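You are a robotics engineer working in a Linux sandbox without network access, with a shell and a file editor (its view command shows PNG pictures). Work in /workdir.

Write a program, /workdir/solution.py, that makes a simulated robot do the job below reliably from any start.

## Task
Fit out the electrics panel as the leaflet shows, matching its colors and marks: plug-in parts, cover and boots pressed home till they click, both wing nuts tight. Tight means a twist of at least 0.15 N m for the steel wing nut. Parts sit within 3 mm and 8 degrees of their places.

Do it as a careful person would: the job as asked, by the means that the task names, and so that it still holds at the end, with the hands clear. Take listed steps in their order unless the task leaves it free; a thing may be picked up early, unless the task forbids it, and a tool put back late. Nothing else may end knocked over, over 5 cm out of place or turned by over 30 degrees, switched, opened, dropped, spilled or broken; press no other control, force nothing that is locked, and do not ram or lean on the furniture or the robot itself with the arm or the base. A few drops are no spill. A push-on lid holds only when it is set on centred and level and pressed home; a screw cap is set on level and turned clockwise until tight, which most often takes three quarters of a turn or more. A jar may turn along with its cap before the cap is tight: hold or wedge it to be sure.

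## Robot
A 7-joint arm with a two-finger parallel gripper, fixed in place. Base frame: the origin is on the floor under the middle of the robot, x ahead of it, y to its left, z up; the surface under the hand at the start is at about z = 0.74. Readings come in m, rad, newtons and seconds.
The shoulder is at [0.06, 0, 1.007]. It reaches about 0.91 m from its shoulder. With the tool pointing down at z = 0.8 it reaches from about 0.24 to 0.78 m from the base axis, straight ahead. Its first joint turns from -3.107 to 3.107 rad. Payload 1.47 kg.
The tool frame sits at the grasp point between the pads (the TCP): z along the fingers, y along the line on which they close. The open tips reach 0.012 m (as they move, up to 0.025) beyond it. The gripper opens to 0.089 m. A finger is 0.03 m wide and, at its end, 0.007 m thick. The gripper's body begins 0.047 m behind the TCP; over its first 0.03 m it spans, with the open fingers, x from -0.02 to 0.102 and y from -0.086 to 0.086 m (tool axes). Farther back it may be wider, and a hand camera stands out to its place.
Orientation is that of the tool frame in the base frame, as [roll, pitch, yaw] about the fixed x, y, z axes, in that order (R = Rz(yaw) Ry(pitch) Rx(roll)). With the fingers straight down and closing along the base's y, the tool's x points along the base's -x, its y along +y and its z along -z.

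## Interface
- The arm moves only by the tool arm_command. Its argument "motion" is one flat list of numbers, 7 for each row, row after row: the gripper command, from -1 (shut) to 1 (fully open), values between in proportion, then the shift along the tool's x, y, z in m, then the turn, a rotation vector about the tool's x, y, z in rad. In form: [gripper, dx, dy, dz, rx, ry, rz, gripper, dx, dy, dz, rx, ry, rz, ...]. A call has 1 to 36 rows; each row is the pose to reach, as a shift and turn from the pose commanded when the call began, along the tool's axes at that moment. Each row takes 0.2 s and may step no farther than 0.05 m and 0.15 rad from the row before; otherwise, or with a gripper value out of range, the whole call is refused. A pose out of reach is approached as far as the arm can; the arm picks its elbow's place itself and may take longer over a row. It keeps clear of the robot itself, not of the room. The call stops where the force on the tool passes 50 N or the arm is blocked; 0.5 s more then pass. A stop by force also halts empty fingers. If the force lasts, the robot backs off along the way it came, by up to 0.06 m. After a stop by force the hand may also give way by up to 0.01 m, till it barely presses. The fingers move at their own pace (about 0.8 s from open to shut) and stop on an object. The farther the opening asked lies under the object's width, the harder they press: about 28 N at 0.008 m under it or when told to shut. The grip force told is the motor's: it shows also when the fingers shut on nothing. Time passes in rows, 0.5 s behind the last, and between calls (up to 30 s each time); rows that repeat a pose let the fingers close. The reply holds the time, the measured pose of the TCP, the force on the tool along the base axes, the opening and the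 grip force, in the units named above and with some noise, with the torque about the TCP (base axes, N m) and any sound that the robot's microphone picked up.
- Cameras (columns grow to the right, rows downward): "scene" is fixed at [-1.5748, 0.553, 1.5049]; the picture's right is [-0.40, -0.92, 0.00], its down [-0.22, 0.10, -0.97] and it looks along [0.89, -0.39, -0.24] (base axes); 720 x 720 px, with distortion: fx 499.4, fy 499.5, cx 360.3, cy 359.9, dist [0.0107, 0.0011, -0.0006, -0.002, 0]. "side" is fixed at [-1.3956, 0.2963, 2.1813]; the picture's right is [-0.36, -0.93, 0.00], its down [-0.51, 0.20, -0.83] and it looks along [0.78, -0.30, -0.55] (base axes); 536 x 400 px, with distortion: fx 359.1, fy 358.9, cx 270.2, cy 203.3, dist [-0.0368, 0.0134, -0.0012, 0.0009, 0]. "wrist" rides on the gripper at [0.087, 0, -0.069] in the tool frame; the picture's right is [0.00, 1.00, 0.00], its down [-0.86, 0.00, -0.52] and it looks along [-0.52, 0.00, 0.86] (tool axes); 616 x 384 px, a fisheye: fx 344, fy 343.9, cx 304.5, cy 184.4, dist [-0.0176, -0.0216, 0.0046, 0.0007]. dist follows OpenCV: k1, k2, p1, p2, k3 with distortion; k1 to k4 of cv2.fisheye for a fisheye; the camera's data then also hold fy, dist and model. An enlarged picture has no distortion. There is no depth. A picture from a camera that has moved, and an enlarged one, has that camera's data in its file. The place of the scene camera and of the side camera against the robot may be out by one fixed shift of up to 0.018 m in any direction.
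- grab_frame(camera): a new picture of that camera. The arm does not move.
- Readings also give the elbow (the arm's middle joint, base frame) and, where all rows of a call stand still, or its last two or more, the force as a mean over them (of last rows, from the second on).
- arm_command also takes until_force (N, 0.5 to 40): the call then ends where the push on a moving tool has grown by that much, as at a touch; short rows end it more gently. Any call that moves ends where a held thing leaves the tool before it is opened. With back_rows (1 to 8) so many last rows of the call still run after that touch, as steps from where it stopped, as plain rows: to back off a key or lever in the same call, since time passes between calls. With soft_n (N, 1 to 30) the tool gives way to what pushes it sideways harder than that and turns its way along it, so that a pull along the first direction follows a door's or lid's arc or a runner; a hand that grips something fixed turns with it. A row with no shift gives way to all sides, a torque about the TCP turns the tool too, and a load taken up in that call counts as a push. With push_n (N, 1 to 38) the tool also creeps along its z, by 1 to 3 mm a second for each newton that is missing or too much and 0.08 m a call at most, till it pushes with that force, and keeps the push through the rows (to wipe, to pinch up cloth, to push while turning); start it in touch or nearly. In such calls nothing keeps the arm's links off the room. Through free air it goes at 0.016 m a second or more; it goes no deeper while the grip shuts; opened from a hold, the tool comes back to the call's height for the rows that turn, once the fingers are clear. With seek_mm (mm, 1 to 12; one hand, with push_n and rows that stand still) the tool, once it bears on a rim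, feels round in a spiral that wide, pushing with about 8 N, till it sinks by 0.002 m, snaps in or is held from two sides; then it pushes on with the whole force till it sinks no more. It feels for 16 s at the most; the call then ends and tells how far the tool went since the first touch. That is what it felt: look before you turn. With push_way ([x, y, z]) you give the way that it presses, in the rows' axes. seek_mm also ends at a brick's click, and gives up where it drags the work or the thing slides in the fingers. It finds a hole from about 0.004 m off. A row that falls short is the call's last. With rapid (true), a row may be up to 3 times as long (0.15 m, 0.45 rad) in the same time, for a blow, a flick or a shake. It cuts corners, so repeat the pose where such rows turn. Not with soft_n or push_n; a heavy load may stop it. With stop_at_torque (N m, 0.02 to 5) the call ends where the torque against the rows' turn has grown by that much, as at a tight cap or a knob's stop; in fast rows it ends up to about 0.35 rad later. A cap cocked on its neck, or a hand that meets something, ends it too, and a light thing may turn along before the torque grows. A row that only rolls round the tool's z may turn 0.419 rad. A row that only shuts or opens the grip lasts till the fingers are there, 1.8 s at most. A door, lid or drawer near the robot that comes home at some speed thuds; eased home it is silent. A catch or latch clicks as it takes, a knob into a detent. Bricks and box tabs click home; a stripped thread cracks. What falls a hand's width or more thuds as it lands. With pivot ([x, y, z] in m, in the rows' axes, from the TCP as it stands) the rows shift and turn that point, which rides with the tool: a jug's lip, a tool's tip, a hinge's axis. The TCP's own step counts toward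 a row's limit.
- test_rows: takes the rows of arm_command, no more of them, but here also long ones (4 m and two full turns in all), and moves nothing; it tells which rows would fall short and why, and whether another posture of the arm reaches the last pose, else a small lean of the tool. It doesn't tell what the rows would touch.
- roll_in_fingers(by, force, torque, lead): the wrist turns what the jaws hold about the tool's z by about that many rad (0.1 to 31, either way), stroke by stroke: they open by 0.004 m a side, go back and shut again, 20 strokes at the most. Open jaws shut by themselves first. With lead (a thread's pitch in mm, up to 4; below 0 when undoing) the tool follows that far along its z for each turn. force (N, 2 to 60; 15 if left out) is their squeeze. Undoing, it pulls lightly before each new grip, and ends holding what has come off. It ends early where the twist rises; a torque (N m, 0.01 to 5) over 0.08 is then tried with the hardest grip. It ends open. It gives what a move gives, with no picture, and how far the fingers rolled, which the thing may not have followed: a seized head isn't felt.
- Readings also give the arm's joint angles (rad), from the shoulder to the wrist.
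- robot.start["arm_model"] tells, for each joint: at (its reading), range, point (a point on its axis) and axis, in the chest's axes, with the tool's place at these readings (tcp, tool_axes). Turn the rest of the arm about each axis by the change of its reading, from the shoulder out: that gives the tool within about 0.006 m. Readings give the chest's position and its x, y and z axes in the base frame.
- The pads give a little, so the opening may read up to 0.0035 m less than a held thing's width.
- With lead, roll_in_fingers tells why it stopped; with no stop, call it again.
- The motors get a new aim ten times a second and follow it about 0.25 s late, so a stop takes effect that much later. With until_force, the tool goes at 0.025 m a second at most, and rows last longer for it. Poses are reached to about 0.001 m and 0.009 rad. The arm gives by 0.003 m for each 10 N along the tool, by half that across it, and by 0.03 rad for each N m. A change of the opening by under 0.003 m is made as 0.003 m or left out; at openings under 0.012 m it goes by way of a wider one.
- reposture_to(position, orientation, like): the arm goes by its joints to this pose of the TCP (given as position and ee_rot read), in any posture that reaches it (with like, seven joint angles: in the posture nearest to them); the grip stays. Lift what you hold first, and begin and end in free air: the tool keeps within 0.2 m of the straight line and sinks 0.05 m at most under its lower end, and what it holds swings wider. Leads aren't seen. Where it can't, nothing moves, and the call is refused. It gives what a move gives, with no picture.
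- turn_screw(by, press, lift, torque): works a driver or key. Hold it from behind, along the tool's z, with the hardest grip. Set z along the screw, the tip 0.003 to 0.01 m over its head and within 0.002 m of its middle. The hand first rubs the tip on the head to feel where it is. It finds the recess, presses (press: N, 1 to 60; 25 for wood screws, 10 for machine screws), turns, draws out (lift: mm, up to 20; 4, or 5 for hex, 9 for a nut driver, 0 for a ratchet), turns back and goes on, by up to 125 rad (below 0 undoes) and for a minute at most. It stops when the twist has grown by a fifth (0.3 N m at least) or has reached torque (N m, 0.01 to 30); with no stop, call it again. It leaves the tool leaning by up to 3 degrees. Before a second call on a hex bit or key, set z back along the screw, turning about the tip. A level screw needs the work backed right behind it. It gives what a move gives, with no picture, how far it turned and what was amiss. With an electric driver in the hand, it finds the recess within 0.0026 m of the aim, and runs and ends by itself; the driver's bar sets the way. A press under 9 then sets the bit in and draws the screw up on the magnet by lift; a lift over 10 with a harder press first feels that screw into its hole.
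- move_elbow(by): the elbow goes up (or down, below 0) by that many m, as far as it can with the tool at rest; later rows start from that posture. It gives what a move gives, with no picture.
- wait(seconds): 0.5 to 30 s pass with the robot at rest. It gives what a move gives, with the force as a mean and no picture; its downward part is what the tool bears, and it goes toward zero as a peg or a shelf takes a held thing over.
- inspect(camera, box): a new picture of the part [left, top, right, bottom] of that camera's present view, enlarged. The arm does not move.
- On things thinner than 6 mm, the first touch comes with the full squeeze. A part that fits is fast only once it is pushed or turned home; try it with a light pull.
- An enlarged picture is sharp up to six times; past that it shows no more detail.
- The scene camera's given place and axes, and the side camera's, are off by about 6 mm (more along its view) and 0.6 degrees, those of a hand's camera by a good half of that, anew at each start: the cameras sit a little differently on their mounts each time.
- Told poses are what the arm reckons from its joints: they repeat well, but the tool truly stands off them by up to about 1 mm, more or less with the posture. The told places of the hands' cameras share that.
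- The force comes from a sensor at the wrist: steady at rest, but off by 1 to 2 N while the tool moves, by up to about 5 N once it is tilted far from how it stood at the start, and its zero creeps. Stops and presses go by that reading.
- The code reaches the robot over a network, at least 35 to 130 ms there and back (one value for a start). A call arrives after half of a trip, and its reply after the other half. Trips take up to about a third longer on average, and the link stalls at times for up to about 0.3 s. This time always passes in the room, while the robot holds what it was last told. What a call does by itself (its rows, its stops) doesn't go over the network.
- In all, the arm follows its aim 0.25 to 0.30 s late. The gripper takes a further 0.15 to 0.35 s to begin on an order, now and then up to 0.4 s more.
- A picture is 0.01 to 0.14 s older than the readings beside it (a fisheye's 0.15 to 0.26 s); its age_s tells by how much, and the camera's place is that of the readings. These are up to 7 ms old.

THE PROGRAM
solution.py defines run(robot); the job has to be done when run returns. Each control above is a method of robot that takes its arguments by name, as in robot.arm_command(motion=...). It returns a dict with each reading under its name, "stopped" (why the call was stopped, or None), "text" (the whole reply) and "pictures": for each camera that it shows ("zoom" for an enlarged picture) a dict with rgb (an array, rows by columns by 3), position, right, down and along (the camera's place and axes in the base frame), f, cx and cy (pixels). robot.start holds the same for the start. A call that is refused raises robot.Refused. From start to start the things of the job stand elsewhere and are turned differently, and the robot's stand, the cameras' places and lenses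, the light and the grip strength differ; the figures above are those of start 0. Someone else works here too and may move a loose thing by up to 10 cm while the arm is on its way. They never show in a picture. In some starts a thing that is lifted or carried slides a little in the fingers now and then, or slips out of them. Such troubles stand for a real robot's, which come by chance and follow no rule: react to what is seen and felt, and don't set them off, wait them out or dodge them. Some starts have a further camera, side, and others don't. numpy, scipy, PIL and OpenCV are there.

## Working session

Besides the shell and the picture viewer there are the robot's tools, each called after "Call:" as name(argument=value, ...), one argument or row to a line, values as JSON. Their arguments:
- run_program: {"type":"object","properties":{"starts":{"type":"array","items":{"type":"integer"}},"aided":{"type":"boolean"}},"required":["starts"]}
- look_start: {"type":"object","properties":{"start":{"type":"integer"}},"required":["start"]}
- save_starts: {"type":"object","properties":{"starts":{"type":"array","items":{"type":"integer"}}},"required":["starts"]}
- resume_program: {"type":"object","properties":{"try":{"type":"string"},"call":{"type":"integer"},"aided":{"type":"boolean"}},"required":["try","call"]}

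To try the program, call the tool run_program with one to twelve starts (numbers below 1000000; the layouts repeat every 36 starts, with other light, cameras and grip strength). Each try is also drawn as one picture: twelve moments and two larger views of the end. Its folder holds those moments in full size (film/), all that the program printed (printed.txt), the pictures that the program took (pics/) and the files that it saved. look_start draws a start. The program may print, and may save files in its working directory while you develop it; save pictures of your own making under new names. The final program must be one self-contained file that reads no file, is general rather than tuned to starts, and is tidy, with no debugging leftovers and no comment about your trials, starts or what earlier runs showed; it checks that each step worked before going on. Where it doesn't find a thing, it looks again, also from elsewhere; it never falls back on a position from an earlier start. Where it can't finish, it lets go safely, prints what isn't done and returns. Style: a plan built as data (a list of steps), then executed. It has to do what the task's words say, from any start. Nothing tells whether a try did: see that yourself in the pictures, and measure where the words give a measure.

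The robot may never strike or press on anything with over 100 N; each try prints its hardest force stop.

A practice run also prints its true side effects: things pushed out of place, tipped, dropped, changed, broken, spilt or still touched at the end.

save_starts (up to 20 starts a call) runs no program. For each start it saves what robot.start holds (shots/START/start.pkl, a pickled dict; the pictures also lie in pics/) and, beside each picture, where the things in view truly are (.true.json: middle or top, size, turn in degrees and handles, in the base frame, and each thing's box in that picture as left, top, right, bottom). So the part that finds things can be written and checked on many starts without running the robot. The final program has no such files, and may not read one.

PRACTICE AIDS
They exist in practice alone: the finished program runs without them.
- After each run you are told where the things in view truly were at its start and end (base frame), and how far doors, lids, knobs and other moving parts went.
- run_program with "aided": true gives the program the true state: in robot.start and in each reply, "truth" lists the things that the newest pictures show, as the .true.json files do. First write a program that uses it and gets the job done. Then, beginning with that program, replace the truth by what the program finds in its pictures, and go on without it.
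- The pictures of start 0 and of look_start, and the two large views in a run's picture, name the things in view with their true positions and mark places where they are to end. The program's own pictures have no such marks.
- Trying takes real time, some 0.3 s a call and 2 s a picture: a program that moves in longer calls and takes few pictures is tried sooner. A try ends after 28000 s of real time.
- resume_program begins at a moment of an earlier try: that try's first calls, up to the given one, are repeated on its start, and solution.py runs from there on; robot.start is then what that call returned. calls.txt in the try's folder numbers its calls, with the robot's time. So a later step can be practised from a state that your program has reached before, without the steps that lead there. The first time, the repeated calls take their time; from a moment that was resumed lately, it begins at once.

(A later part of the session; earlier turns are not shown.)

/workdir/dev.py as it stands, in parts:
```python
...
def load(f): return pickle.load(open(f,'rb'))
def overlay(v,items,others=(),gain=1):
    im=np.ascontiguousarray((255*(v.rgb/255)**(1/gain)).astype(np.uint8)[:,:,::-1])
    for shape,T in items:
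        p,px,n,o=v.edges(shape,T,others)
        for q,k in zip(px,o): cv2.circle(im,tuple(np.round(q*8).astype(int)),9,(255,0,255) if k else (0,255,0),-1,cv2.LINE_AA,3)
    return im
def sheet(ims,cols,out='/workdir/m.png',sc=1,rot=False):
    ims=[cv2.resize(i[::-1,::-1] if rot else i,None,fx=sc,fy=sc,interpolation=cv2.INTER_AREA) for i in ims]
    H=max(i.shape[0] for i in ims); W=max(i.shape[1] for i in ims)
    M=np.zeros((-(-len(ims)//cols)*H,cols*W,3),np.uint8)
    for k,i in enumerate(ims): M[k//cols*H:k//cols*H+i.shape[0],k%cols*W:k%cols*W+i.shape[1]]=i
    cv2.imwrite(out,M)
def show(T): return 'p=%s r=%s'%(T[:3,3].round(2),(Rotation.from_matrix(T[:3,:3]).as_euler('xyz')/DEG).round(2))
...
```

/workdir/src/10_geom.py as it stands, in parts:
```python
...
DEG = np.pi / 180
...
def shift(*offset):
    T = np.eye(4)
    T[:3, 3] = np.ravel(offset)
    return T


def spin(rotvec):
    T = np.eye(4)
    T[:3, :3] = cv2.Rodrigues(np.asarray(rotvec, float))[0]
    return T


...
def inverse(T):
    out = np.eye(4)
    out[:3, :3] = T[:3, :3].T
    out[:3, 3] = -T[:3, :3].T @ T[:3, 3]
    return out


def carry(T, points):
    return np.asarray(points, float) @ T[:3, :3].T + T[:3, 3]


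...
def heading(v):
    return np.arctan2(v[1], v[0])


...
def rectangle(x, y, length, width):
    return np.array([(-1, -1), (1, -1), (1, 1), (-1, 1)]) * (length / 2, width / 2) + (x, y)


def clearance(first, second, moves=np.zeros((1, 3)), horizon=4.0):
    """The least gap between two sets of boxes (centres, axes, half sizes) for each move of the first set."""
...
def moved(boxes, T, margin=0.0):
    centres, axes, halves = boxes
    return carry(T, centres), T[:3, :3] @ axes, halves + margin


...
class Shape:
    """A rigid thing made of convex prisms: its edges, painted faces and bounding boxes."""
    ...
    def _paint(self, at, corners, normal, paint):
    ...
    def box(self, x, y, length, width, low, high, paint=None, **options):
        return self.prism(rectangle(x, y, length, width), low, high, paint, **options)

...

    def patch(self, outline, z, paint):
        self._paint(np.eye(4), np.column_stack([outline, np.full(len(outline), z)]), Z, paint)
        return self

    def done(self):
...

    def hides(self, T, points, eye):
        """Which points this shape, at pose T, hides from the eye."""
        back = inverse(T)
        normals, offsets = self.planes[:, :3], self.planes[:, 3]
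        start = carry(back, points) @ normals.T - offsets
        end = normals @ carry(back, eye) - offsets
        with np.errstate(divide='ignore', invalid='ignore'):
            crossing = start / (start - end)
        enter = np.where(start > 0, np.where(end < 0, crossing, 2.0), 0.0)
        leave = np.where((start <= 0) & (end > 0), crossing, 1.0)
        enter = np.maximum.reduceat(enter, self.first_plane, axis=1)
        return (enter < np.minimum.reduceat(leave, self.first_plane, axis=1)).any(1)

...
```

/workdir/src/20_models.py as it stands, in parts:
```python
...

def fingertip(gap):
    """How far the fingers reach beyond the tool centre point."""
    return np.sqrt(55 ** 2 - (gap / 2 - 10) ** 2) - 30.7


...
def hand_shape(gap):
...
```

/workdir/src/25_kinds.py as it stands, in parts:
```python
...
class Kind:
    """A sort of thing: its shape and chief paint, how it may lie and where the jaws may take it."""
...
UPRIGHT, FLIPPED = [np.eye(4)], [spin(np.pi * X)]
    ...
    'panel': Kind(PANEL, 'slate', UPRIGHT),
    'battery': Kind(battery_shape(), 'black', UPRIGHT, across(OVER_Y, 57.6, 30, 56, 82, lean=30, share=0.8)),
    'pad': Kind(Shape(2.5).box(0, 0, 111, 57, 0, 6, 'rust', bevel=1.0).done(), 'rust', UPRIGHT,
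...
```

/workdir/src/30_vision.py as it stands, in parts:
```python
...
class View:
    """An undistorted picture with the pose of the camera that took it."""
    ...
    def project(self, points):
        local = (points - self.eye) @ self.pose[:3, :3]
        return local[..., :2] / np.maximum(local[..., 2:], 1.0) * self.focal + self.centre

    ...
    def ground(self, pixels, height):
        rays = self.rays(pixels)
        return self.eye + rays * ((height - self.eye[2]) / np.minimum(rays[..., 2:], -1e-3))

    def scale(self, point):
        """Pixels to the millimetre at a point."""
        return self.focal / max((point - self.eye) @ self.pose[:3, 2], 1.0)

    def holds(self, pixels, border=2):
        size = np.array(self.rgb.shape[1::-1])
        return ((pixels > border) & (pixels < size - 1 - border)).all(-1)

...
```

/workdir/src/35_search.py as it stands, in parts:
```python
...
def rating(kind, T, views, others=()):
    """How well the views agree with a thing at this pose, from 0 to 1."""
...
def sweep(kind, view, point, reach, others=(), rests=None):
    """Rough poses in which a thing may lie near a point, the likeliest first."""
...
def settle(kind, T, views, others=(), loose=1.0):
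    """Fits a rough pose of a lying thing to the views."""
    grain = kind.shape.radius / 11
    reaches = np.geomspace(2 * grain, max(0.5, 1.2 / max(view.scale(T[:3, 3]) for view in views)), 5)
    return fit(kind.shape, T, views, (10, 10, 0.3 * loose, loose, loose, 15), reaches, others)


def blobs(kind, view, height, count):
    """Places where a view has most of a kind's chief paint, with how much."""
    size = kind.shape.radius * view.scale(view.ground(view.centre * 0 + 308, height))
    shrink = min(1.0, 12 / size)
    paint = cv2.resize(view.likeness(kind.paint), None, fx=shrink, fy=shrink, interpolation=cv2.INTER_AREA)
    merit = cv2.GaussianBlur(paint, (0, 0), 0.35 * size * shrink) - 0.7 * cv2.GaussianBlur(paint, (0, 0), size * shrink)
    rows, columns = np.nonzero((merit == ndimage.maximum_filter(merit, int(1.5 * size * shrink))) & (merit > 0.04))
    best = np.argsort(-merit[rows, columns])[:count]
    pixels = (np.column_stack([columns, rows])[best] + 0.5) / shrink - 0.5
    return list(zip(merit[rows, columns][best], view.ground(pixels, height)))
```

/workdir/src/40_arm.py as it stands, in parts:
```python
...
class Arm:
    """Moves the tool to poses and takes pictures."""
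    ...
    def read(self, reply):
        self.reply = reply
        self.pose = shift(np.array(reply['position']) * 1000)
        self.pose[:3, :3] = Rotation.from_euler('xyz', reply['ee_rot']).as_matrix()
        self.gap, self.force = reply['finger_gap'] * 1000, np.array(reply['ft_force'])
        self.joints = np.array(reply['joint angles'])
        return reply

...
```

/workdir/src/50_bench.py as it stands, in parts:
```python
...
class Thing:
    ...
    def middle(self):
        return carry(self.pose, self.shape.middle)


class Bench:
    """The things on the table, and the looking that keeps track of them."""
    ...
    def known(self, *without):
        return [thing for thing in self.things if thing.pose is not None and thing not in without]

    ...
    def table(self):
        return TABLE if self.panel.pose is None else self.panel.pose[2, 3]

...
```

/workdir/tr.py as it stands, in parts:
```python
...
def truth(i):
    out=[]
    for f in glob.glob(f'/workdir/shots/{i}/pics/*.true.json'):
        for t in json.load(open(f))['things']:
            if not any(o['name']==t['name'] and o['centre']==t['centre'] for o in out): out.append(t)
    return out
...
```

Call:
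run_program(
  starts=[1,4,5,9,10,11,16,23,27,28],
  aided=true,
)

```text
start 1: the program ran to its end; ended at 53 s after 39 calls; force stops 0; side effects: none; picture: runs/013_start1/film.png
truly, at the start (base frame, m): battery pad middle [0.507, 0.358, 0.758], turned -92.0 degrees; small battery middle [0.563, 0.208, 0.786], turned -113.0 degrees; hold-down bar middle [0.504, 0.292, 0.758], turned -92.0 degrees; steel wing nut middle [0.309, 0.287, 0.746], turned 128.0 degrees; red terminal boot middle [0.396, 0.163, 0.747], turned 134.0 degrees; steel wing nut middle [0.299, 0.011, 0.746], turned 117.0 degrees; black terminal boot middle [0.33, 0.398, 0.747], turned -21.0 degrees; beige fuse middle [0.634, -0.175, 0.743], turned 16.0 degrees; red fuse middle [0.481, -0.365, 0.743], turned 152.0 degrees; blue fuse middle [0.423, -0.449, 0.743], turned -61.0 degrees; yellow fuse middle [0.29, -0.052, 0.743], turned 4.0 degrees; white fuse middle [0.374, -0.133, 0.749], turned -142.0 degrees; green fuse middle [0.504, -0.165, 0.749], turned -115.0 degrees; relay middle [0.398, -0.276, 0.754], turned 54.0 degrees; relay middle [0.573, -0.24, 0.754], turned -140.0 degrees; relay middle [0.371, -0.514, 0.754], turned 125.0 degrees
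truly, at the end (base frame, m): battery pad middle [0.507, 0.358, 0.758], turned -92.0 degrees; small battery middle [0.563, 0.208, 0.786], turned -113.0 degrees; hold-down bar middle [0.504, 0.292, 0.758], turned -92.0 degrees; steel wing nut middle [0.309, 0.287, 0.746], turned 128.0 degrees; red terminal boot middle [0.396, 0.163, 0.747], turned 134.0 degrees; steel wing nut middle [0.299, 0.011, 0.746], turned 117.0 degrees; black terminal boot middle [0.33, 0.398, 0.747], turned -21.0 degrees; beige fuse middle [0.634, -0.175, 0.743], turned 16.0 degrees; red fuse middle [0.481, -0.365, 0.743], turned 152.0 degrees; yellow fuse middle [0.29, -0.052, 0.743], turned 4.0 degrees; green fuse middle [0.504, -0.165, 0.749], turned -115.0 degrees; relay middle [0.398, -0.276, 0.754], turned 54.0 degrees; relay middle [0.573, -0.24, 0.754], turned -140.0 degrees; relay middle [0.371, -0.514, 0.754], turned 125.0 degrees; flasher middle [0.38, -0.37, 0.755], turned -50.0 degrees; ignition unit middle [0.404, -0.201, 0.753], turned 11.0 degrees
mount [ 0.63  1.66 -1.4 ] [ 0.04  0.15 -0.12] t 24.3 23
t 52.8 49

start 4: the program ran to its end; ended at 44 s after 37 calls; force stops 0; side effects: none; picture: runs/013_start4/film.png
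truly, at the start (base frame, m): battery pad middle [0.114, 0.721, 0.758], turned -73.0 degrees; small battery middle [0.298, 0.639, 0.786], turned -104.0 degrees; hold-down bar middle [0.134, 0.658, 0.758], turned -73.0 degrees; steel wing nut middle [0.254, 0.53, 0.746], turned -10.0 degrees; red terminal boot middle [0.145, 0.492, 0.747], turned -134.0 degrees; steel wing nut middle [-0.06, 0.691, 0.746], turned 31.0 degrees; black terminal boot middle [0.442, 0.549, 0.747], turned -21.0 degrees; beige fuse middle [0.403, 0.267, 0.749], turned 178.0 degrees; blue fuse middle [0.506, 0.194, 0.743], turned 45.0 degrees; yellow fuse middle [0.471, 0.234, 0.743], turned -113.0 degrees; white fuse middle [0.366, 0.209, 0.743], turned 27.0 degrees; relay middle [0.662, -0.015, 0.754], turned 20.0 degrees; relay middle [0.321, 0.246, 0.754], turned -122.0 degrees; relay middle [0.728, 0.273, 0.754], turned -35.0 degrees; flasher middle [0.682, 0.233, 0.755], turned 166.0 degrees; ignition unit middle [0.569, 0.317, 0.755], turned 139.0 degrees
truly, at the end (base frame, m): battery pad middle [0.114, 0.721, 0.758], turned -73.0 degrees; small battery middle [0.298, 0.639, 0.786], turned -104.0 degrees; hold-down bar middle [0.134, 0.658, 0.758], turned -73.0 degrees; steel wing nut middle [0.254, 0.53, 0.746], turned -10.0 degrees; red terminal boot middle [0.145, 0.492, 0.747], turned -134.0 degrees; steel wing nut middle [-0.06, 0.691, 0.746], turned 31.0 degrees; black terminal boot middle [0.442, 0.549, 0.747], turned -21.0 degrees; beige fuse middle [0.403, 0.267, 0.749], turned 178.0 degrees; red fuse middle [0.597, 0.168, 0.743], turned 138.0 degrees; blue fuse middle [0.506, 0.194, 0.743], turned 45.0 degrees; yellow fuse middle [0.471, 0.234, 0.743], turned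 -113.0 degrees; white fuse middle [0.366, 0.209, 0.743], turned 27.0 degrees; relay middle [0.662, -0.015, 0.754], turned 20.0 degrees; relay middle [0.321, 0.246, 0.754], turned -122.0 degrees; relay middle [0.728, 0.273, 0.754], turned -35.0 degrees; flasher middle [0.682, 0.233, 0.755], turned 166.0 degrees
mount [ 2.59  0.15 -0.25] [-0.02 -0.04 -0.08] t 22.5 19
t 43.8 38

start 5: the program ran to its end; ended at 49 s after 37 calls; force stops 0; side effects: none; picture: runs/013_start5/film.png
truly, at the start (base frame, m): battery pad middle [0.211, 0.454, 0.758], turned -43.0 degrees; small battery middle [0.402, 0.558, 0.786], turned 20.0 degrees; hold-down bar middle [0.26, 0.409, 0.758], turned -43.0 degrees; steel wing nut middle [0.206, 0.639, 0.746], turned 110.0 degrees; red terminal boot middle [0.089, 0.546, 0.747], turned -149.0 degrees; steel wing nut middle [0.2, 0.538, 0.746], turned -116.0 degrees; black terminal boot middle [0.118, 0.521, 0.747], turned 0.0 degrees; beige fuse middle [0.464, 0.359, 0.749], turned -157.0 degrees; red fuse middle [0.651, 0.235, 0.749], turned -47.0 degrees; yellow fuse middle [0.438, 0.162, 0.743], turned -125.0 degrees; white fuse middle [0.468, 0.11, 0.743], turned 105.0 degrees; green fuse middle [0.749, 0.039, 0.743], turned 165.0 degrees; relay middle [0.627, 0.333, 0.755], turned 51.0 degrees; relay middle [0.343, 0.213, 0.754], turned 42.0 degrees; relay middle [0.84, 0.101, 0.754], turned 47.0 degrees; flasher middle [0.791, 0.262, 0.755], turned -102.0 degrees
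truly, at the end (base frame, m): battery pad middle [0.211, 0.454, 0.758], turned -43.0 degrees; small battery middle [0.402, 0.558, 0.786], turned 20.0 degrees; hold-down bar middle [0.26, 0.409, 0.758], turned -43.0 degrees; steel wing nut middle [0.206, 0.639, 0.746], turned 110.0 degrees; red terminal boot middle [0.089, 0.546, 0.747], turned -149.0 degrees; steel wing nut middle [0.2, 0.538, 0.746], turned -116.0 degrees; black terminal boot middle [0.118, 0.521, 0.747], turned 0.0 degrees; beige fuse middle [0.464, 0.359, 0.749], turned -157.0 degrees; red fuse middle [0.651, 0.235, 0.749], turned -47.0 degrees; yellow fuse middle [0.438, 0.162, 0.743], turned -125.0 degrees; white fuse middle [0.468, 0.11, 0.743], turned 105.0 degrees; relay middle [0.627, 0.333, 0.755], turned 51.0 degrees; relay middle [0.343, 0.213, 0.754], turned 42.0 degrees; relay middle [0.84, 0.101, 0.754], turned 47.0 degrees; flasher middle [0.791, 0.262, 0.755], turned -102.0 degrees; ignition unit middle [0.657, 0.076, 0.753], turned -20.0 degrees
mount [-2.05 -2.2   6.59] [-0.15  0.37 -0.04] t 23.8 22
t 49.1 44

start 9: the program ran to its end; ended at 50 s after 41 calls; force stops 0; side effects: none; picture: runs/013_start9/film.png
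truly, at the start (base frame, m): battery pad middle [0.501, 0.457, 0.758], turned -97.0 degrees; small battery middle [0.474, 0.231, 0.786], turned -75.0 degrees; hold-down bar middle [0.493, 0.391, 0.758], turned -97.0 degrees; steel wing nut middle [0.263, 0.142, 0.746], turned 33.0 degrees; red terminal boot middle [0.598, 0.167, 0.747], turned -125.0 degrees; steel wing nut middle [0.322, 0.241, 0.746], turned 179.0 degrees; black terminal boot middle [0.362, 0.425, 0.747], turned 83.0 degrees; beige fuse middle [0.503, -0.321, 0.743], turned 83.0 degrees; red fuse middle [0.549, -0.392, 0.743], turned 80.0 degrees; blue fuse middle [0.377, -0.198, 0.743], turned 110.0 degrees; yellow fuse middle [0.254, 0.032, 0.743], turned -129.0 degrees; white fuse middle [0.639, -0.31, 0.743], turned -140.0 degrees; green fuse middle [0.357, -0.329, 0.743], turned -139.0 degrees; relay middle [0.418, -0.299, 0.754], turned -115.0 degrees; relay middle [0.361, -0.444, 0.754], turned -35.0 degrees; relay middle [0.255, -0.108, 0.754], turned -165.0 degrees
truly, at the end (base frame, m): battery pad middle [0.501, 0.457, 0.758], turned -97.0 degrees; small battery middle [0.474, 0.231, 0.786], turned -75.0 degrees; hold-down bar middle [0.493, 0.391, 0.758], turned -97.0 degrees; steel wing nut middle [0.263, 0.142, 0.746], turned 33.0 degrees; red terminal boot middle [0.598, 0.167, 0.747], turned -125.0 degrees; steel wing nut middle [0.322, 0.241, 0.746], turned 179.0 degrees; black terminal boot middle [0.362, 0.425, 0.747], turned 83.0 degrees; beige fuse middle [0.503, -0.321, 0.743], turned 83.0 degrees; red fuse middle [0.549, -0.392, 0.743], turned 80.0 degrees; blue fuse middle [0.377, -0.198, 0.743], turned 110.0 degrees; yellow fuse middle [0.254, 0.032, 0.743],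 turned -129.0 degrees; white fuse middle [0.639, -0.31, 0.743], turned -140.0 degrees; green fuse middle [0.357, -0.329, 0.743], turned -139.0 degrees; relay middle [0.418, -0.299, 0.754], turned -115.0 degrees; relay middle [0.361, -0.444, 0.754], turned -35.0 degrees; relay middle [0.255, -0.108, 0.754], turned -165.0 degrees
mount [-1.75 -1.12 -1.67] [-0.25  0.2   0.18] t 22.5 22
t 49.4 46

start 10: the program ran to its end; ended at 47 s after 37 calls; force stops 0; side effects: none; picture: runs/013_start10/film.png
truly, at the start (base frame, m): battery pad middle [0.13, 0.611, 0.758], turned -47.0 degrees; small battery middle [0.362, 0.599, 0.786], turned 124.0 degrees; hold-down bar middle [0.175, 0.563, 0.758], turned -47.0 degrees; steel wing nut middle [0.16, 0.396, 0.746], turned 161.0 degrees; red terminal boot middle [0.253, 0.76, 0.747], turned 53.0 degrees; steel wing nut middle [0.273, 0.37, 0.746], turned 143.0 degrees; black terminal boot middle [0.208, 0.414, 0.747], turned -45.0 degrees; beige fuse middle [0.339, 0.317, 0.745], turned -150.0 degrees; red fuse middle [0.419, 0.144, 0.743], turned -69.0 degrees; blue fuse middle [0.614, 0.131, 0.743], turned -156.0 degrees; yellow fuse middle [0.412, 0.199, 0.743], turned 40.0 degrees; white fuse middle [0.454, 0.066, 0.743], turned -126.0 degrees; green fuse middle [0.534, -0.008, 0.743], turned 167.0 degrees; relay middle [0.65, 0.342, 0.754], turned -56.0 degrees; relay middle [0.773, 0.255, 0.754], turned -18.0 degrees; relay middle [0.615, -0.072, 0.754], turned -49.0 degrees
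truly, at the end (base frame, m): battery pad middle [0.13, 0.611, 0.758], turned -47.0 degrees; small battery middle [0.362, 0.599, 0.786], turned 124.0 degrees; hold-down bar middle [0.175, 0.563, 0.758], turned -47.0 degrees; steel wing nut middle [0.16, 0.396, 0.746], turned 161.0 degrees; red terminal boot middle [0.253, 0.76, 0.747], turned 53.0 degrees; steel wing nut middle [0.273, 0.37, 0.746], turned 143.0 degrees; black terminal boot middle [0.208, 0.414, 0.747], turned -45.0 degrees; beige fuse middle [0.339, 0.317, 0.745], turned -150.0 degrees; blue fuse middle [0.614, 0.131, 0.743], turned -156.0 degrees; yellow fuse middle [0.412, 0.199, 0.743], turned 40.0 degrees; relay middle [0.65, 0.342, 0.754], turned -56.0 degrees; relay middle [0.773, 0.255, 0.754], turned -18.0 degrees; relay middle [0.615, -0.072, 0.754], turned -49.0 degrees; flasher middle [0.671, 0.111, 0.755], turned -177.0 degrees; ignition unit middle [0.565, 0.319, 0.76], turned -45.0 degrees; fuse cover middle [0.816, 0.09, 0.752], turned -137.0 degrees
mount [-0.5   0.39 -6.55] [-0.06  0.33 -0.32] t 23.5 20
t 46.4 39

start 11: the program ran to its end; ended at 46 s after 37 calls; force stops 0; side effects: none; picture: runs/013_start11/film.png
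truly, at the start (base frame, m): battery pad middle [0.247, 0.679, 0.758], turned -34.0 degrees; small battery middle [0.42, 0.601, 0.786], turned 135.0 degrees; hold-down bar middle [0.302, 0.643, 0.758], turned -34.0 degrees; steel wing nut middle [0.208, 0.418, 0.746], turned -95.0 degrees; red terminal boot middle [0.411, 0.173, 0.747], turned 152.0 degrees; steel wing nut middle [0.38, 0.335, 0.746], turned 153.0 degrees; black terminal boot middle [0.173, 0.544, 0.747], turned -72.0 degrees; beige fuse middle [0.455, 0.199, 0.743], turned -152.0 degrees; green fuse middle [0.414, 0.229, 0.743], turned 61.0 degrees; relay middle [0.773, 0.133, 0.754], turned 63.0 degrees; relay middle [0.854, 0.273, 0.754], turned -150.0 degrees; relay middle [0.536, 0.165, 0.754], turned 66.0 degrees; flasher middle [0.611, 0.146, 0.755], turned -108.0 degrees; ignition unit middle [0.721, 0.059, 0.754], turned 26.0 degrees; fuse cover middle [0.746, 0.375, 0.752], turned -46.0 degrees; pad rest middle [0.267, 0.666, 0.747], turned -34.0 degrees
truly, at the end (base frame, m): battery pad middle [0.247, 0.679, 0.758], turned -34.0 degrees; small battery middle [0.42, 0.601, 0.786], turned 135.0 degrees; hold-down bar middle [0.302, 0.643, 0.758], turned -34.0 degrees; steel wing nut middle [0.208, 0.418, 0.746], turned -95.0 degrees; red terminal boot middle [0.411, 0.173, 0.747], turned 152.0 degrees; steel wing nut middle [0.38, 0.335, 0.746], turned 153.0 degrees; black terminal boot middle [0.173, 0.544, 0.747], turned -72.0 degrees; beige fuse middle [0.455, 0.199, 0.743], turned -152.0 degrees; blue fuse middle [0.574, 0.332, 0.749], turned -132.0 degrees; yellow fuse middle [0.882, 0.193, 0.743], turned 116.0 degrees; green fuse middle [0.414, 0.229, 0.743], turned 61.0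 degrees; relay middle [0.773, 0.133, 0.754], turned 63.0 degrees; relay middle [0.854, 0.273, 0.754], turned -150.0 degrees; relay middle [0.536, 0.165, 0.754], turned 66.0 degrees; flasher middle [0.611, 0.146, 0.755], turned -108.0 degrees; ignition unit middle [0.721, 0.059, 0.754], turned 26.0 degrees
mount [-0.74  0.95 -2.68] [-0.09 -0.1  -0.43] t 22.2 22
t 46.0 44

start 16: the program ran to its end; ended at 52 s after 39 calls; force stops 0; side effects: none; picture: runs/013_start16/film.png
truly, at the start (base frame, m): battery pad middle [0.1, 0.708, 0.758], turned -39.0 degrees; small battery middle [0.197, 0.563, 0.786], turned 83.0 degrees; hold-down bar middle [0.151, 0.667, 0.758], turned -39.0 degrees; steel wing nut middle [0.121, 0.399, 0.746], turned 131.0 degrees; red terminal boot middle [0.157, 0.461, 0.747], turned -75.0 degrees; steel wing nut middle [0.15, 0.321, 0.746], turned 112.0 degrees; black terminal boot middle [0.171, 0.358, 0.747], turned -60.0 degrees; beige fuse middle [0.274, 0.477, 0.749], turned -32.0 degrees; red fuse middle [0.293, 0.362, 0.749], turned -131.0 degrees; blue fuse middle [0.551, 0.261, 0.743], turned -70.0 degrees; yellow fuse middle [0.282, 0.31, 0.749], turned -123.0 degrees; white fuse middle [0.298, 0.236, 0.743], turned 149.0 degrees; green fuse middle [0.706, -0.01, 0.743], turned -77.0 degrees; relay middle [0.202, 0.289, 0.754], turned -157.0 degrees; relay middle [0.403, 0.048, 0.754], turned 73.0 degrees; relay middle [0.598, 0.057, 0.754], turned 28.0 degrees
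truly, at the end (base frame, m): battery pad middle [0.1, 0.708, 0.758], turned -39.0 degrees; small battery middle [0.197, 0.563, 0.786], turned 83.0 degrees; hold-down bar middle [0.151, 0.667, 0.758], turned -39.0 degrees; steel wing nut middle [0.121, 0.399, 0.746], turned 131.0 degrees; red terminal boot middle [0.157, 0.461, 0.747], turned -75.0 degrees; steel wing nut middle [0.15, 0.321, 0.746], turned 112.0 degrees; black terminal boot middle [0.171, 0.358, 0.747], turned -60.0 degrees; beige fuse middle [0.274, 0.477, 0.749], turned -32.0 degrees; red fuse middle [0.293, 0.362, 0.749], turned -131.0 degrees; blue fuse middle [0.551, 0.261, 0.743], turned -70.0 degrees; yellow fuse middle [0.282, 0.31, 0.749], turned -123.0 degrees; white fuse middle [0.298, 0.236, 0.743], turned 149.0 degrees; relay middle [0.202, 0.289, 0.754], turned -157.0 degrees; relay middle [0.403, 0.048, 0.754], turned 73.0 degrees; relay middle [0.598, 0.057, 0.754], turned 28.0 degrees; flasher middle [0.636, 0.229, 0.755], turned 1.0 degrees
mount [-1.82  1.11 -0.04] [-0.03  0.28 -0.09] t 25.6 23
t 52.0 47

start 23: the program ran to its end; ended at 49 s after 38 calls; force stops 0; side effects: none; picture: runs/013_start23/film.png
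truly, at the start (base frame, m): battery pad middle [0.472, 0.458, 0.758], turned -106.0 degrees; small battery middle [0.538, 0.26, 0.786], turned -53.0 degrees; hold-down bar middle [0.453, 0.395, 0.758], turned -106.0 degrees; steel wing nut middle [0.413, 0.28, 0.746], turned 120.0 degrees; red terminal boot middle [0.331, 0.313, 0.747], turned -120.0 degrees; steel wing nut middle [0.411, 0.132, 0.746], turned 3.0 degrees; black terminal boot middle [0.343, 0.477, 0.747], turned -170.0 degrees; beige fuse middle [0.315, -0.078, 0.743], turned 159.0 degrees; red fuse middle [0.624, -0.028, 0.747], turned 5.0 degrees; blue fuse middle [0.682, -0.432, 0.743], turned 77.0 degrees; yellow fuse middle [0.419, -0.314, 0.743], turned 63.0 degrees; white fuse middle [0.424, 0.022, 0.749], turned 133.0 degrees; green fuse middle [0.66, -0.35, 0.743], turned -17.0 degrees; relay middle [0.448, -0.244, 0.754], turned 85.0 degrees; relay middle [0.329, -0.02, 0.754], turned 86.0 degrees; relay middle [0.612, -0.174, 0.754], turned -13.0 degrees
truly, at the end (base frame, m): battery pad middle [0.472, 0.458, 0.758], turned -106.0 degrees; small battery middle [0.538, 0.26, 0.786], turned -53.0 degrees; hold-down bar middle [0.453, 0.395, 0.758], turned -106.0 degrees; steel wing nut middle [0.413, 0.28, 0.746], turned 120.0 degrees; red terminal boot middle [0.331, 0.313, 0.747], turned -120.0 degrees; steel wing nut middle [0.411, 0.132, 0.746], turned 3.0 degrees; black terminal boot middle [0.343, 0.477, 0.747], turned -170.0 degrees; beige fuse middle [0.315, -0.078, 0.743], turned 159.0 degrees; red fuse middle [0.624, -0.028, 0.747], turned 5.0 degrees; blue fuse middle [0.682, -0.432, 0.743], turned 77.0 degrees; yellow fuse middle [0.419, -0.314, 0.743], turned 63.0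 degrees; white fuse middle [0.424, 0.022, 0.749], turned 133.0 degrees; green fuse middle [0.66, -0.35, 0.743], turned -17.0 degrees; relay middle [0.448, -0.244, 0.754], turned 85.0 degrees; relay middle [0.329, -0.02, 0.754], turned 86.0 degrees; relay middle [0.612, -0.174, 0.754], turned -13.0 degrees
mount [-3.43 -1.07  7.79] [-0.05  0.36  0.28] t 22.6 21
t 48.8 43

start 27: the program ran to its end; ended at 47 s after 39 calls; force stops 0; side effects: none; picture: runs/013_start27/film.png
truly, at the start (base frame, m): battery pad middle [0.115, 0.689, 0.758], turned -33.0 degrees; small battery middle [0.262, 0.561, 0.786], turned 140.0 degrees; hold-down bar middle [0.17, 0.652, 0.758], turned -33.0 degrees; steel wing nut middle [0.185, 0.434, 0.746], turned 66.0 degrees; red terminal boot middle [0.106, 0.472, 0.747], turned -54.0 degrees; steel wing nut middle [0.274, 0.281, 0.746], turned -42.0 degrees; black terminal boot middle [0.155, 0.466, 0.747], turned 40.0 degrees; beige fuse middle [0.687, -0.043, 0.743], turned -145.0 degrees; red fuse middle [0.601, -0.08, 0.743], turned 48.0 degrees; blue fuse middle [0.365, 0.381, 0.749], turned 99.0 degrees; white fuse middle [0.451, 0.209, 0.747], turned -135.0 degrees; relay middle [0.402, 0.173, 0.754], turned -5.0 degrees; relay middle [0.799, 0.144, 0.754], turned -85.0 degrees; relay middle [0.597, 0.122, 0.754], turned -69.0 degrees; flasher middle [0.663, 0.087, 0.755], turned 35.0 degrees; ignition unit middle [0.767, 0.383, 0.754], turned 86.0 degrees
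truly, at the end (base frame, m): battery pad middle [0.115, 0.689, 0.758], turned -33.0 degrees; small battery middle [0.262, 0.561, 0.786], turned 140.0 degrees; hold-down bar middle [0.17, 0.652, 0.758], turned -33.0 degrees; steel wing nut middle [0.185, 0.434, 0.746], turned 66.0 degrees; red terminal boot middle [0.106, 0.472, 0.747], turned -54.0 degrees; steel wing nut middle [0.274, 0.281, 0.746], turned -42.0 degrees; black terminal boot middle [0.155, 0.466, 0.747], turned 40.0 degrees; blue fuse middle [0.365, 0.381, 0.749], turned 99.0 degrees; white fuse middle [0.451, 0.209, 0.747], turned -135.0 degrees; relay middle [0.402, 0.173, 0.754], turned -5.0 degrees; relay middle [0.799, 0.144, 0.754], turned -85.0 degrees; relay middle [0.597, 0.122, 0.754], turned -69.0 degrees; flasher middle [0.663, 0.087, 0.755], turned 35.0 degrees; ignition unit middle [0.767, 0.383, 0.754], turned 86.0 degrees; fuse cover middle [0.72, 0.297, 0.752], turned 135.0 degrees
mount [-1.14  0.15  3.33] [ 0.02  0.24 -0.02] t 21.8 23
t 46.6 45

start 28: the program ran to its end; ended at 51 s after 38 calls; force stops 0; side effects: none; picture: runs/013_start28/film.png
truly, at the start (base frame, m): battery pad middle [0.337, 0.611, 0.758], turned -64.0 degrees; small battery middle [0.098, 0.65, 0.786], turned 68.0 degrees; hold-down bar middle [0.366, 0.552, 0.758], turned -64.0 degrees; steel wing nut middle [0.314, 0.412, 0.746], turned -124.0 degrees; red terminal boot middle [0.494, 0.55, 0.747], turned 55.0 degrees; steel wing nut middle [0.318, 0.329, 0.746], turned 28.0 degrees; black terminal boot middle [0.219, 0.375, 0.747], turned -75.0 degrees; beige fuse middle [0.434, 0.316, 0.749], turned 35.0 degrees; red fuse middle [0.379, 0.456, 0.743], turned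 154.0 degrees; blue fuse middle [0.716, -0.005, 0.743], turned -26.0 degrees; yellow fuse middle [0.709, -0.065, 0.743], turned -161.0 degrees; white fuse middle [0.754, -0.025, 0.743], turned 93.0 degrees; green fuse middle [0.574, 0.11, 0.743], turned -25.0 degrees; relay middle [0.659, 0.066, 0.754], turned -29.0 degrees; relay middle [0.82, -0.118, 0.754], turned 113.0 degrees; relay middle [0.871, 0.114, 0.754], turned 111.0 degrees
truly, at the end (base frame, m): battery pad middle [0.337, 0.611, 0.758], turned -64.0 degrees; small battery middle [0.098, 0.65, 0.786], turned 68.0 degrees; hold-down bar middle [0.366, 0.552, 0.758], turned -64.0 degrees; steel wing nut middle [0.314, 0.412, 0.746], turned -124.0 degrees; red terminal boot middle [0.494, 0.55, 0.747], turned 55.0 degrees; steel wing nut middle [0.318, 0.329, 0.746], turned 28.0 degrees; black terminal boot middle [0.219, 0.375, 0.747], turned -75.0 degrees; beige fuse middle [0.434, 0.316, 0.749], turned 35.0 degrees; red fuse middle [0.379, 0.456, 0.743], turned 154.0 degrees; green fuse middle [0.574, 0.11, 0.743], turned -25.0 degrees; relay middle [0.659, 0.066, 0.754], turned -29.0 degrees; relay middle [0.82, -0.118, 0.754], turned 113.0 degrees; relay middle [0.871, 0.114, 0.754], turned 111.0 degrees; flasher middle [0.731, -0.13, 0.755], turned -12.0 degrees; ignition unit middle [0.735, 0.249, 0.754], turned 13.0 degrees; fuse cover middle [0.813, 0.041, 0.752], turned 109.0 degrees
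mount [-0.96 -2.95 -1.98] [-0.1  -0.27  0.14] t 22.6 21
t 50.9 44
```

```bash
cd /workdir && cat > t11.py <<'E'
exec(open('/workdir/dev.py').read())
D=load(sys.argv[1]+'/survey.pkl')
ims=[]
for k,P in enumerate(D['log']):
    v=View(P,D['mount'])
    if k>=3: ims.append(overlay(v,[] if k not in(5,6) else [(hand_shape(round(P['gap'],1)),P['tool'])]))
sheet(ims,5,sc=0.5,rot=True)
import os
for r in sorted(glob.glob('runs/013*')):
    D=load(r+'/survey.pkl'); L=[t for t in D['truth'] if t['name']=='leaflet'][-1]; S=[t for t in D['truth'] if t['name']=='fuse strip'][-1:]
    print(r[9:],show(D['panel']),carry(inverse(D['panel']),np.array(L['centre'])*1000).round(),L['size'],round(L['yaw']+90-heading(D['panel'][:3,0])/DEG),[s['size'] for s in S])
E
python3 t11.py runs/013_start23
```

```text
Traceback (most recent call last):
  File "/workdir/t11.py", line 10, in <module>
    D=load(r+'/survey.pkl'); L=[t for t in D['truth'] if t['name']=='leaflet'][-1]; S=[t for t in D['truth'] if t['name']=='fuse strip'][-1:]
                               ~~~~~~~~~~~~~~~~~~~~~~~~~~~~~~~~~~~~~~~~~~~~~~~^^^^
IndexError: list index out of range
```

View /workdir/m.png

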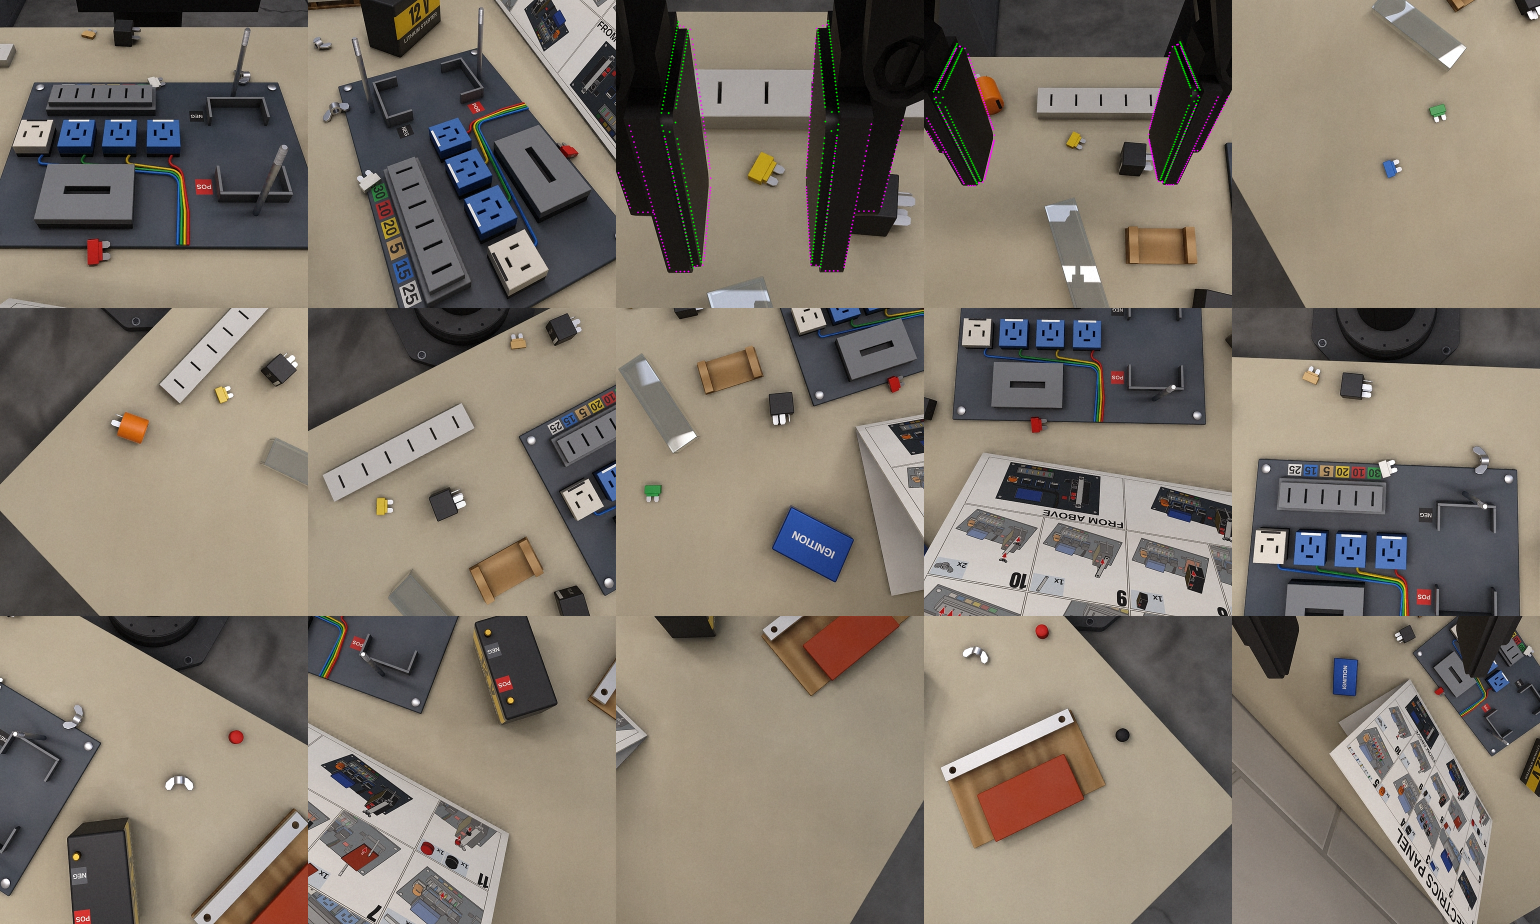

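```bash
cd /workdir && python3 - <<'E'
s=open('src/20_models.py').read()
s=s.replace('''def fingertip''','''def leaflet_shape():
    s = Shape(8.0).box(148, 0, 296, 420, -2, 0, at=shift(-96, 0, 0) @ spin(-63.3 * DEG * Y))
    for x, y, length, width in ((6, 0, 10, 400), (148, 204, 280, 8), (148, -204, 280, 8), (270, 150, 30, 100)):
        s.patch(rectangle(x, y, length, width), 0, 'white', shift(-96, 0, 0) @ spin(-63.3 * DEG * Y))
    return s.box(135, 0, 270, 420, 0, 2, at=shift(96, 0, 0) @ spin(-102.5 * DEG * Y), seen=False).done()


def fingertip''')
open('src/20_models.py','w').write(s)
s=open('src/10_geom.py').read()
s=s.replace('''    def patch(self, outline, z, paint):
        self._paint(np.eye(4),''','''    def patch(self, outline, z, paint, at=np.eye(4)):
        self._paint(at,''')
open('src/10_geom.py','w').write(s)
s=open('src/25_kinds.py').read()
s=s.replace('''    'battery': Kind''','''    'leaflet': Kind(leaflet_shape(), 'white', UPRIGHT),
    'battery': Kind''')
open('src/25_kinds.py','w').write(s)
s=open('src/35_search.py').read()
s=s.replace("view.ground(view.centre * 0 + 308, height)","view.ground(np.array(view.rgb.shape[1::-1]) / 2, height)")
open('src/35_search.py','w').write(s)
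s=open('src/50_bench.py').read()
s+='''
    def floor(self, thing, point):
        """The height of what a thing would lie on at a point."""
        if thing.name in ('pad', 'bar'):
            return self.table() + 15
        heights = np.arange(0.5, 112)[:, None] * Z + np.r_[point[:2], self.table()]
        filled = np.zeros(len(heights), bool)
        for other in self.known(thing):
            if thing.shape.radius < 60 and (other.fixed or other.name in ('rest', 'rack', 'cradle')):
                filled |= other.shape.contains(other.pose, heights)
        return heights[filled, 2].max() + 0.5 if filled.any() else self.table()

    def guesses(self, thing, view, views, point, reach, tries=3):
        """Rated poses in which a thing may lie near a point."""
        others = self.others(thing)
        point = np.r_[point[:2], self.floor(thing, point)]
        views = [v for v in views if v.holds(v.project(point), -thing.shape.radius * v.scale(point) / 2)]
        rough = sweep(thing.kind, view, point, reach, others)[:tries]
        return [(rating(thing.kind, T, views, others), T)
                for T in (settle(thing.kind, T, views, others, 5.0 if len(views) > 1 else 0.5) for T in rough)]

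    def candidates(self, thing, views, count):
        """Rated poses of a thing at those places where the views show most of its paint."""
        kind, places = thing.kind, []
        top = self.floor(thing, np.zeros(3)) + carry(kind.rests[0], kind.shape.hull)[:, 2].max() * 0.8
        spots = [(merit * (1 - np.abs(view.project(point) / view.rgb.shape[0] - 0.5).max() ** 4 * 8), point, view)
                 for view in views for merit, point in blobs(kind, view, top, count)]
        for _, point, view in sorted(spots, key=lambda spot: -spot[0]):
            x, y, _ = carry(inverse(self.panel.pose), point)
            taken = any(other.shape.contains(other.pose, point - np.arange(0, 30, 3)[:, None] * Z).any()
                        for other in self.known(thing) if other.kind.paint == kind.paint and other is not self.panel)
            near = any(np.linalg.norm(point - other) < kind.shape.radius for other, _ in places)
            if -245 < x < 400 and abs(y) < 640 and not taken and not near:
                places.append((point, view))
        return [max(self.guesses(thing, view, views, point, 0.6 * kind.shape.radius), key=lambda guess: guess[0])
                for point, view in places[:count]]

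    def take_stock(self, things, views):
        """Finds things in the views, the large ones first; each place goes to the thing that fits it best."""
        for large in (True, False):
            wanted = [thing for thing in things if thing.pose is None and (thing.shape.radius > 30) == large]
            sorts = {thing.name: thing for thing in wanted}
            found = [(merit, name, T) for name, thing in sorts.items()
                     for merit, T in self.candidates(thing, views, 4 if large else 9)]
            self.found = getattr(self, 'found', []) + found
            for merit, name, T in sorted(found, key=lambda item: -item[0]):
                thing = next((thing for thing in wanted if thing.name == name and thing.pose is None), None)
                if thing and merit > 0.3 and not self.clashes(thing, T):
                    thing.pose, thing.merit = T, merit

    def clashes(self, thing, T):
        core = moved(thing.shape.cases, T)
        return any(clearance(core, moved(other.shape.cases, other.pose))[0] < -4.5 for other in self.known(thing))
'''
open('src/50_bench.py','w').write(s)
s=open('src/10_geom.py').read()
s=s.replace('''    def hides(''','''    def contains(self, T, points):
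        outside = carry(inverse(T), points) @ self.planes[:, :3].T - self.planes[:, 3]
        return (np.maximum.reduceat(outside, self.first_plane, axis=1) < 0).any(1)

    def hides(''')
open('src/10_geom.py','w').write(s)
E
cat >> dev.py <<'E'
NAMES={'battery pad':'pad','small battery':'battery','hold-down bar':'bar','steel wing nut':'wing nut','red terminal boot':'red boot','black terminal boot':'black boot','fuse cover':'cover','pad rest':'rest','unit rest':'cradle','fuse strip':'rack'}
ALL=['battery','pad','bar','ignition unit','cover','rest','rack','cradle','flasher']+['relay']*3+['wing nut']*2+['red boot','black boot']+[c+' fuse' for c in('green','red','yellow','beige','blue','white')]
def survey(run):
    D=load(run+'/survey.pkl'); st=int(run.split('start')[1])%36
    a=Arm(type('R',(),dict(start=load(f'/workdir/shots/{st}/start.pkl')))); b=Bench(a); b.panel.pose=D['panel']; a.mount=D['mount']
    V=[View(P,D['mount'],[(hand_shape(round(P['gap'])),P['tool'])]) for P in D['log']]
    b.tint=np.median([v.tint for v in V[7:17]],0); b.tints=[v.tint for v in V]
    for v in V: v.tint=b.tint
    from tr import truth
    tr={}
    for t in D['truth']+truth(st): tr[(NAMES.get(t['name'],t['name']),tuple(t['centre']))]=t
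    return D,b,V,tr
E
cat > t12.py <<'E'
exec(open('/workdir/dev.py').read())
for run in sys.argv[1:]:
    D,b,V,tr=survey(run); t=time.time()
    L=Thing('leaflet'); b.things.append(L); p=carry(b.panel.pose,(317,0,0))
    L.merit,L.pose=max(b.guesses(L,V[17],V[7:],p,190),key=lambda g:g[0])
    T=[Thing(n) for n in ALL]; b.things+=T; b.take_stock(T,V[7:17])
    out=[]
    for th in [L]+T:
        c=[np.array(k[1])*1000 for k in tr if k[0]==th.name]
        if th.pose is None: out.append(th.name+':MISS'); continue
        e=min([np.linalg.norm((th.middle()-x)) for x in c],default=-1)
        ok=[k for k in c]; false=max([m for m,n,P in b.found if n==th.name and min([np.linalg.norm(carry(P,th.shape.middle)-x) for x in c],default=0)>15],default=0)
        out.append('%s %.2f/%.2f%s'%(th.name[:3]+th.name.partition(' ')[2][:1],th.merit,false,' ERR%.0f'%e if e>3.5 else ''))
    print(run[9:],'%.0fs'%(time.time()-t),' '.join(out))
    pickle.dump([(th.name,th.pose) for th in b.things],open(run+'/things.pkl','wb'))
sheet([overlay(v,[(th.shape,th.pose) for th in b.known(b.panel)]) for v in V[7:]],4,sc=0.62,rot=True)
E
python3 t12.py runs/013_start{1,4,5,9,10} > a.txt & python3 t12.py runs/013_start{11,16,27,28,23} ; wait; cat a.txt
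```

```text
start11 29s lea 0.64/0.00 bat 0.70/0.30 pad 0.77/0.08 bar:MISS ignu 0.78/0.39 cov 0.66/0.61 rest:MISS rac 0.56/0.56 ERR464 cra 0.41/0.15 fla 0.62/0.33 rel 0.76/0.58 ERR4 rel 0.70/0.58 rel 0.61/0.58 wing nut:MISS wing nut:MISS redb 0.86/0.58 blab 0.81/0.48 gref 0.54/0.43 redf 0.44/0.40 yelf 0.45/0.45 ERR384 beif 0.36/0.36 ERR233 bluf 0.51/0.44 ERR9 whif 0.69/0.69 ERR559
start16 29s lea 0.68/0.00 bat 0.49/0.30 pad 0.77/0.09 ERR6 bar 0.33/0.33 ERR679 ignu 0.68/0.00 cov 0.61/0.00 rest:MISS rac 0.72/0.00 cradle:MISS fla 0.64/0.00 rel 0.74/0.49 ERR5 rel 0.57/0.49 ERR4 rel 0.55/0.49 ERR4 winn 0.34/0.47 ERR336 winn 0.30/0.47 ERR386 redb 0.80/0.82 ERR4 blab 0.59/0.85 gref 0.50/0.50 ERR510 redf 0.75/0.75 ERR413 yelf 0.33/0.33 ERR63 beif 0.54/0.54 ERR168 bluf 0.71/0.44 ERR4 whif 0.63/0.63 ERR384
start27 29s lea 0.31/0.00 bat 0.73/0.26 ERR4 pad 0.74/0.09 bar:MISS ignu 0.88/0.35 ERR4 cov 0.54/0.00 rest:MISS rac 0.42/0.00 cra 0.41/0.00 fla 0.55/0.32 rel 0.73/0.79 ERR5 rel 0.57/0.79 rel 0.53/0.79 wing nut:MISS wing nut:MISS redb 0.87/0.79 ERR4 blab 0.85/0.45 gref 0.56/0.49 redf 0.52/0.52 ERR901 yelf 0.43/0.31 beif 0.34/0.34 ERR316 bluf 0.46/0.46 ERR149 whif 0.54/0.54 ERR475
start28 29s lea 0.57/0.00 bat 0.63/0.57 pad 0.76/0.21 bar 0.43/0.43 ERR600 ignu 0.80/0.00 cov 0.61/0.00 rest:MISS rac 0.46/0.00 cra 0.44/0.00 fla 0.80/0.00 rel 0.82/0.38 rel 0.57/0.38 rel 0.32/0.38 ERR8 wing nut:MISS wing nut:MISS redb 0.79/0.58 blab 0.54/0.47 gref 0.55/0.50 redf 0.53/0.24 yelf 0.61/0.34 beif 0.39/0.39 ERR263 bluf 0.64/0.45 whif 0.72/0.72 ERR625
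start23 27s lea 0.19/0.00 bat 0.59/0.32 pad 0.72/0.08 bar:MISS ignu 0.90/0.00 cov 0.58/0.00 rest:MISS rack:MISS cra 0.47/0.00 fla 0.69/0.00 rel 0.67/0.38 rel 0.65/0.38 rel 0.64/0.38 winn 0.39/0.39 ERR282 wing nut:MISS redb 0.84/0.66 blab 0.90/0.38 gref 0.74/0.49 red fuse:MISS yelf 0.48/0.35 beif 0.54/0.49 bluf 0.58/0.44 whif 0.57/0.41
start1 30s lea 0.19/0.00 bat 0.69/0.32 pad 0.74/0.10 bar 0.38/0.38 ERR416 ignu 0.35/0.00 cov 0.66/0.00 rest:MISS rac 0.46/0.00 cra 0.40/0.00 fla 0.68/0.00 rel 0.71/0.50 rel 0.70/0.50 rel 0.68/0.50 wing nut:MISS wing nut:MISS redb 0.82/0.80 blab 0.91/0.89 gref 0.49/0.48 redf 0.77/0.77 ERR745 yelf 0.54/0.35 beif 0.45/0.45 ERR366 bluf 0.35/0.46 ERR231 whif 0.66/0.58
start4 30s lea 0.21/0.00 bat 0.71/0.50 pad 0.80/0.11 bar 0.44/0.44 ERR646 ignu 0.66/0.37 ERR4 cov 0.68/0.00 rest:MISS rack:MISS cra 0.35/0.00 fla 0.53/0.53 ERR4 rel 0.69/0.58 rel 0.62/0.58 rel 0.53/0.58 ERR5 winn 0.37/0.37 ERR403 winn 0.34/0.37 ERR374 redb 0.74/0.60 blab 0.76/0.50 ERR4 gref 0.63/0.37 ERR6 redf 0.56/0.22 ERR5 yelf 0.31/0.31 ERR137 beif 0.57/0.57 ERR75 bluf 0.45/0.45 ERR147 whif 0.62/0.75
start5 30s lea 0.46/0.00 bat 0.73/0.63 pad 0.76/0.11 bar 0.43/0.43 ERR291 ignu 0.68/0.00 cov 0.57/0.00 rest:MISS rac 0.40/0.00 cra 0.38/0.00 fla 0.60/0.45 rel 0.58/0.61 ERR4 rel 0.40/0.61 ERR6 relay:MISS wing nut:MISS wing nut:MISS redb 0.85/0.70 blab 0.91/0.89 gref 0.51/0.39 redf 0.33/0.63 ERR483 yelf 0.52/0.49 beif 0.44/0.29 bluf 0.61/0.57 whif 0.62/0.60
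start9 27s lea 0.35/0.00 bat 0.71/0.35 ERR5 pad 0.73/0.09 ERR5 bar:MISS ignu 0.76/0.00 cov 0.55/0.00 rest:MISS rac 0.40/0.00 cra 0.47/0.00 fla 0.48/0.00 rel 0.59/0.33 ERR6 rel 0.43/0.33 ERR4 rel 0.41/0.33 ERR7 wing nut:MISS wing nut:MISS redb 0.65/0.58 ERR5 blab 0.57/0.50 ERR5 gref 0.50/0.50 ERR331 red fuse:MISS yelf 0.36/0.31 beif 0.42/0.42 ERR787 bluf 0.44/0.44 ERR127 whif 0.51/0.51 ERR561
start10 30s lea 0.32/0.00 bat 0.66/0.30 pad 0.79/0.16 bar 0.81/0.81 ERR543 ignu 0.70/0.00 cov 0.56/0.00 rest:MISS rac 0.47/0.00 cra 0.49/0.00 fla 0.61/0.00 rel 0.83/0.40 rel 0.77/0.40 rel 0.75/0.40 wing nut:MISS wing nut:MISS redb 0.81/0.71 blab 0.84/0.74 gref 0.68/0.48 redf 0.52/0.53 ERR536 yelf 0.52/0.39 beif 0.59/0.41 bluf 0.62/0.46 whif 0.64/0.51
```

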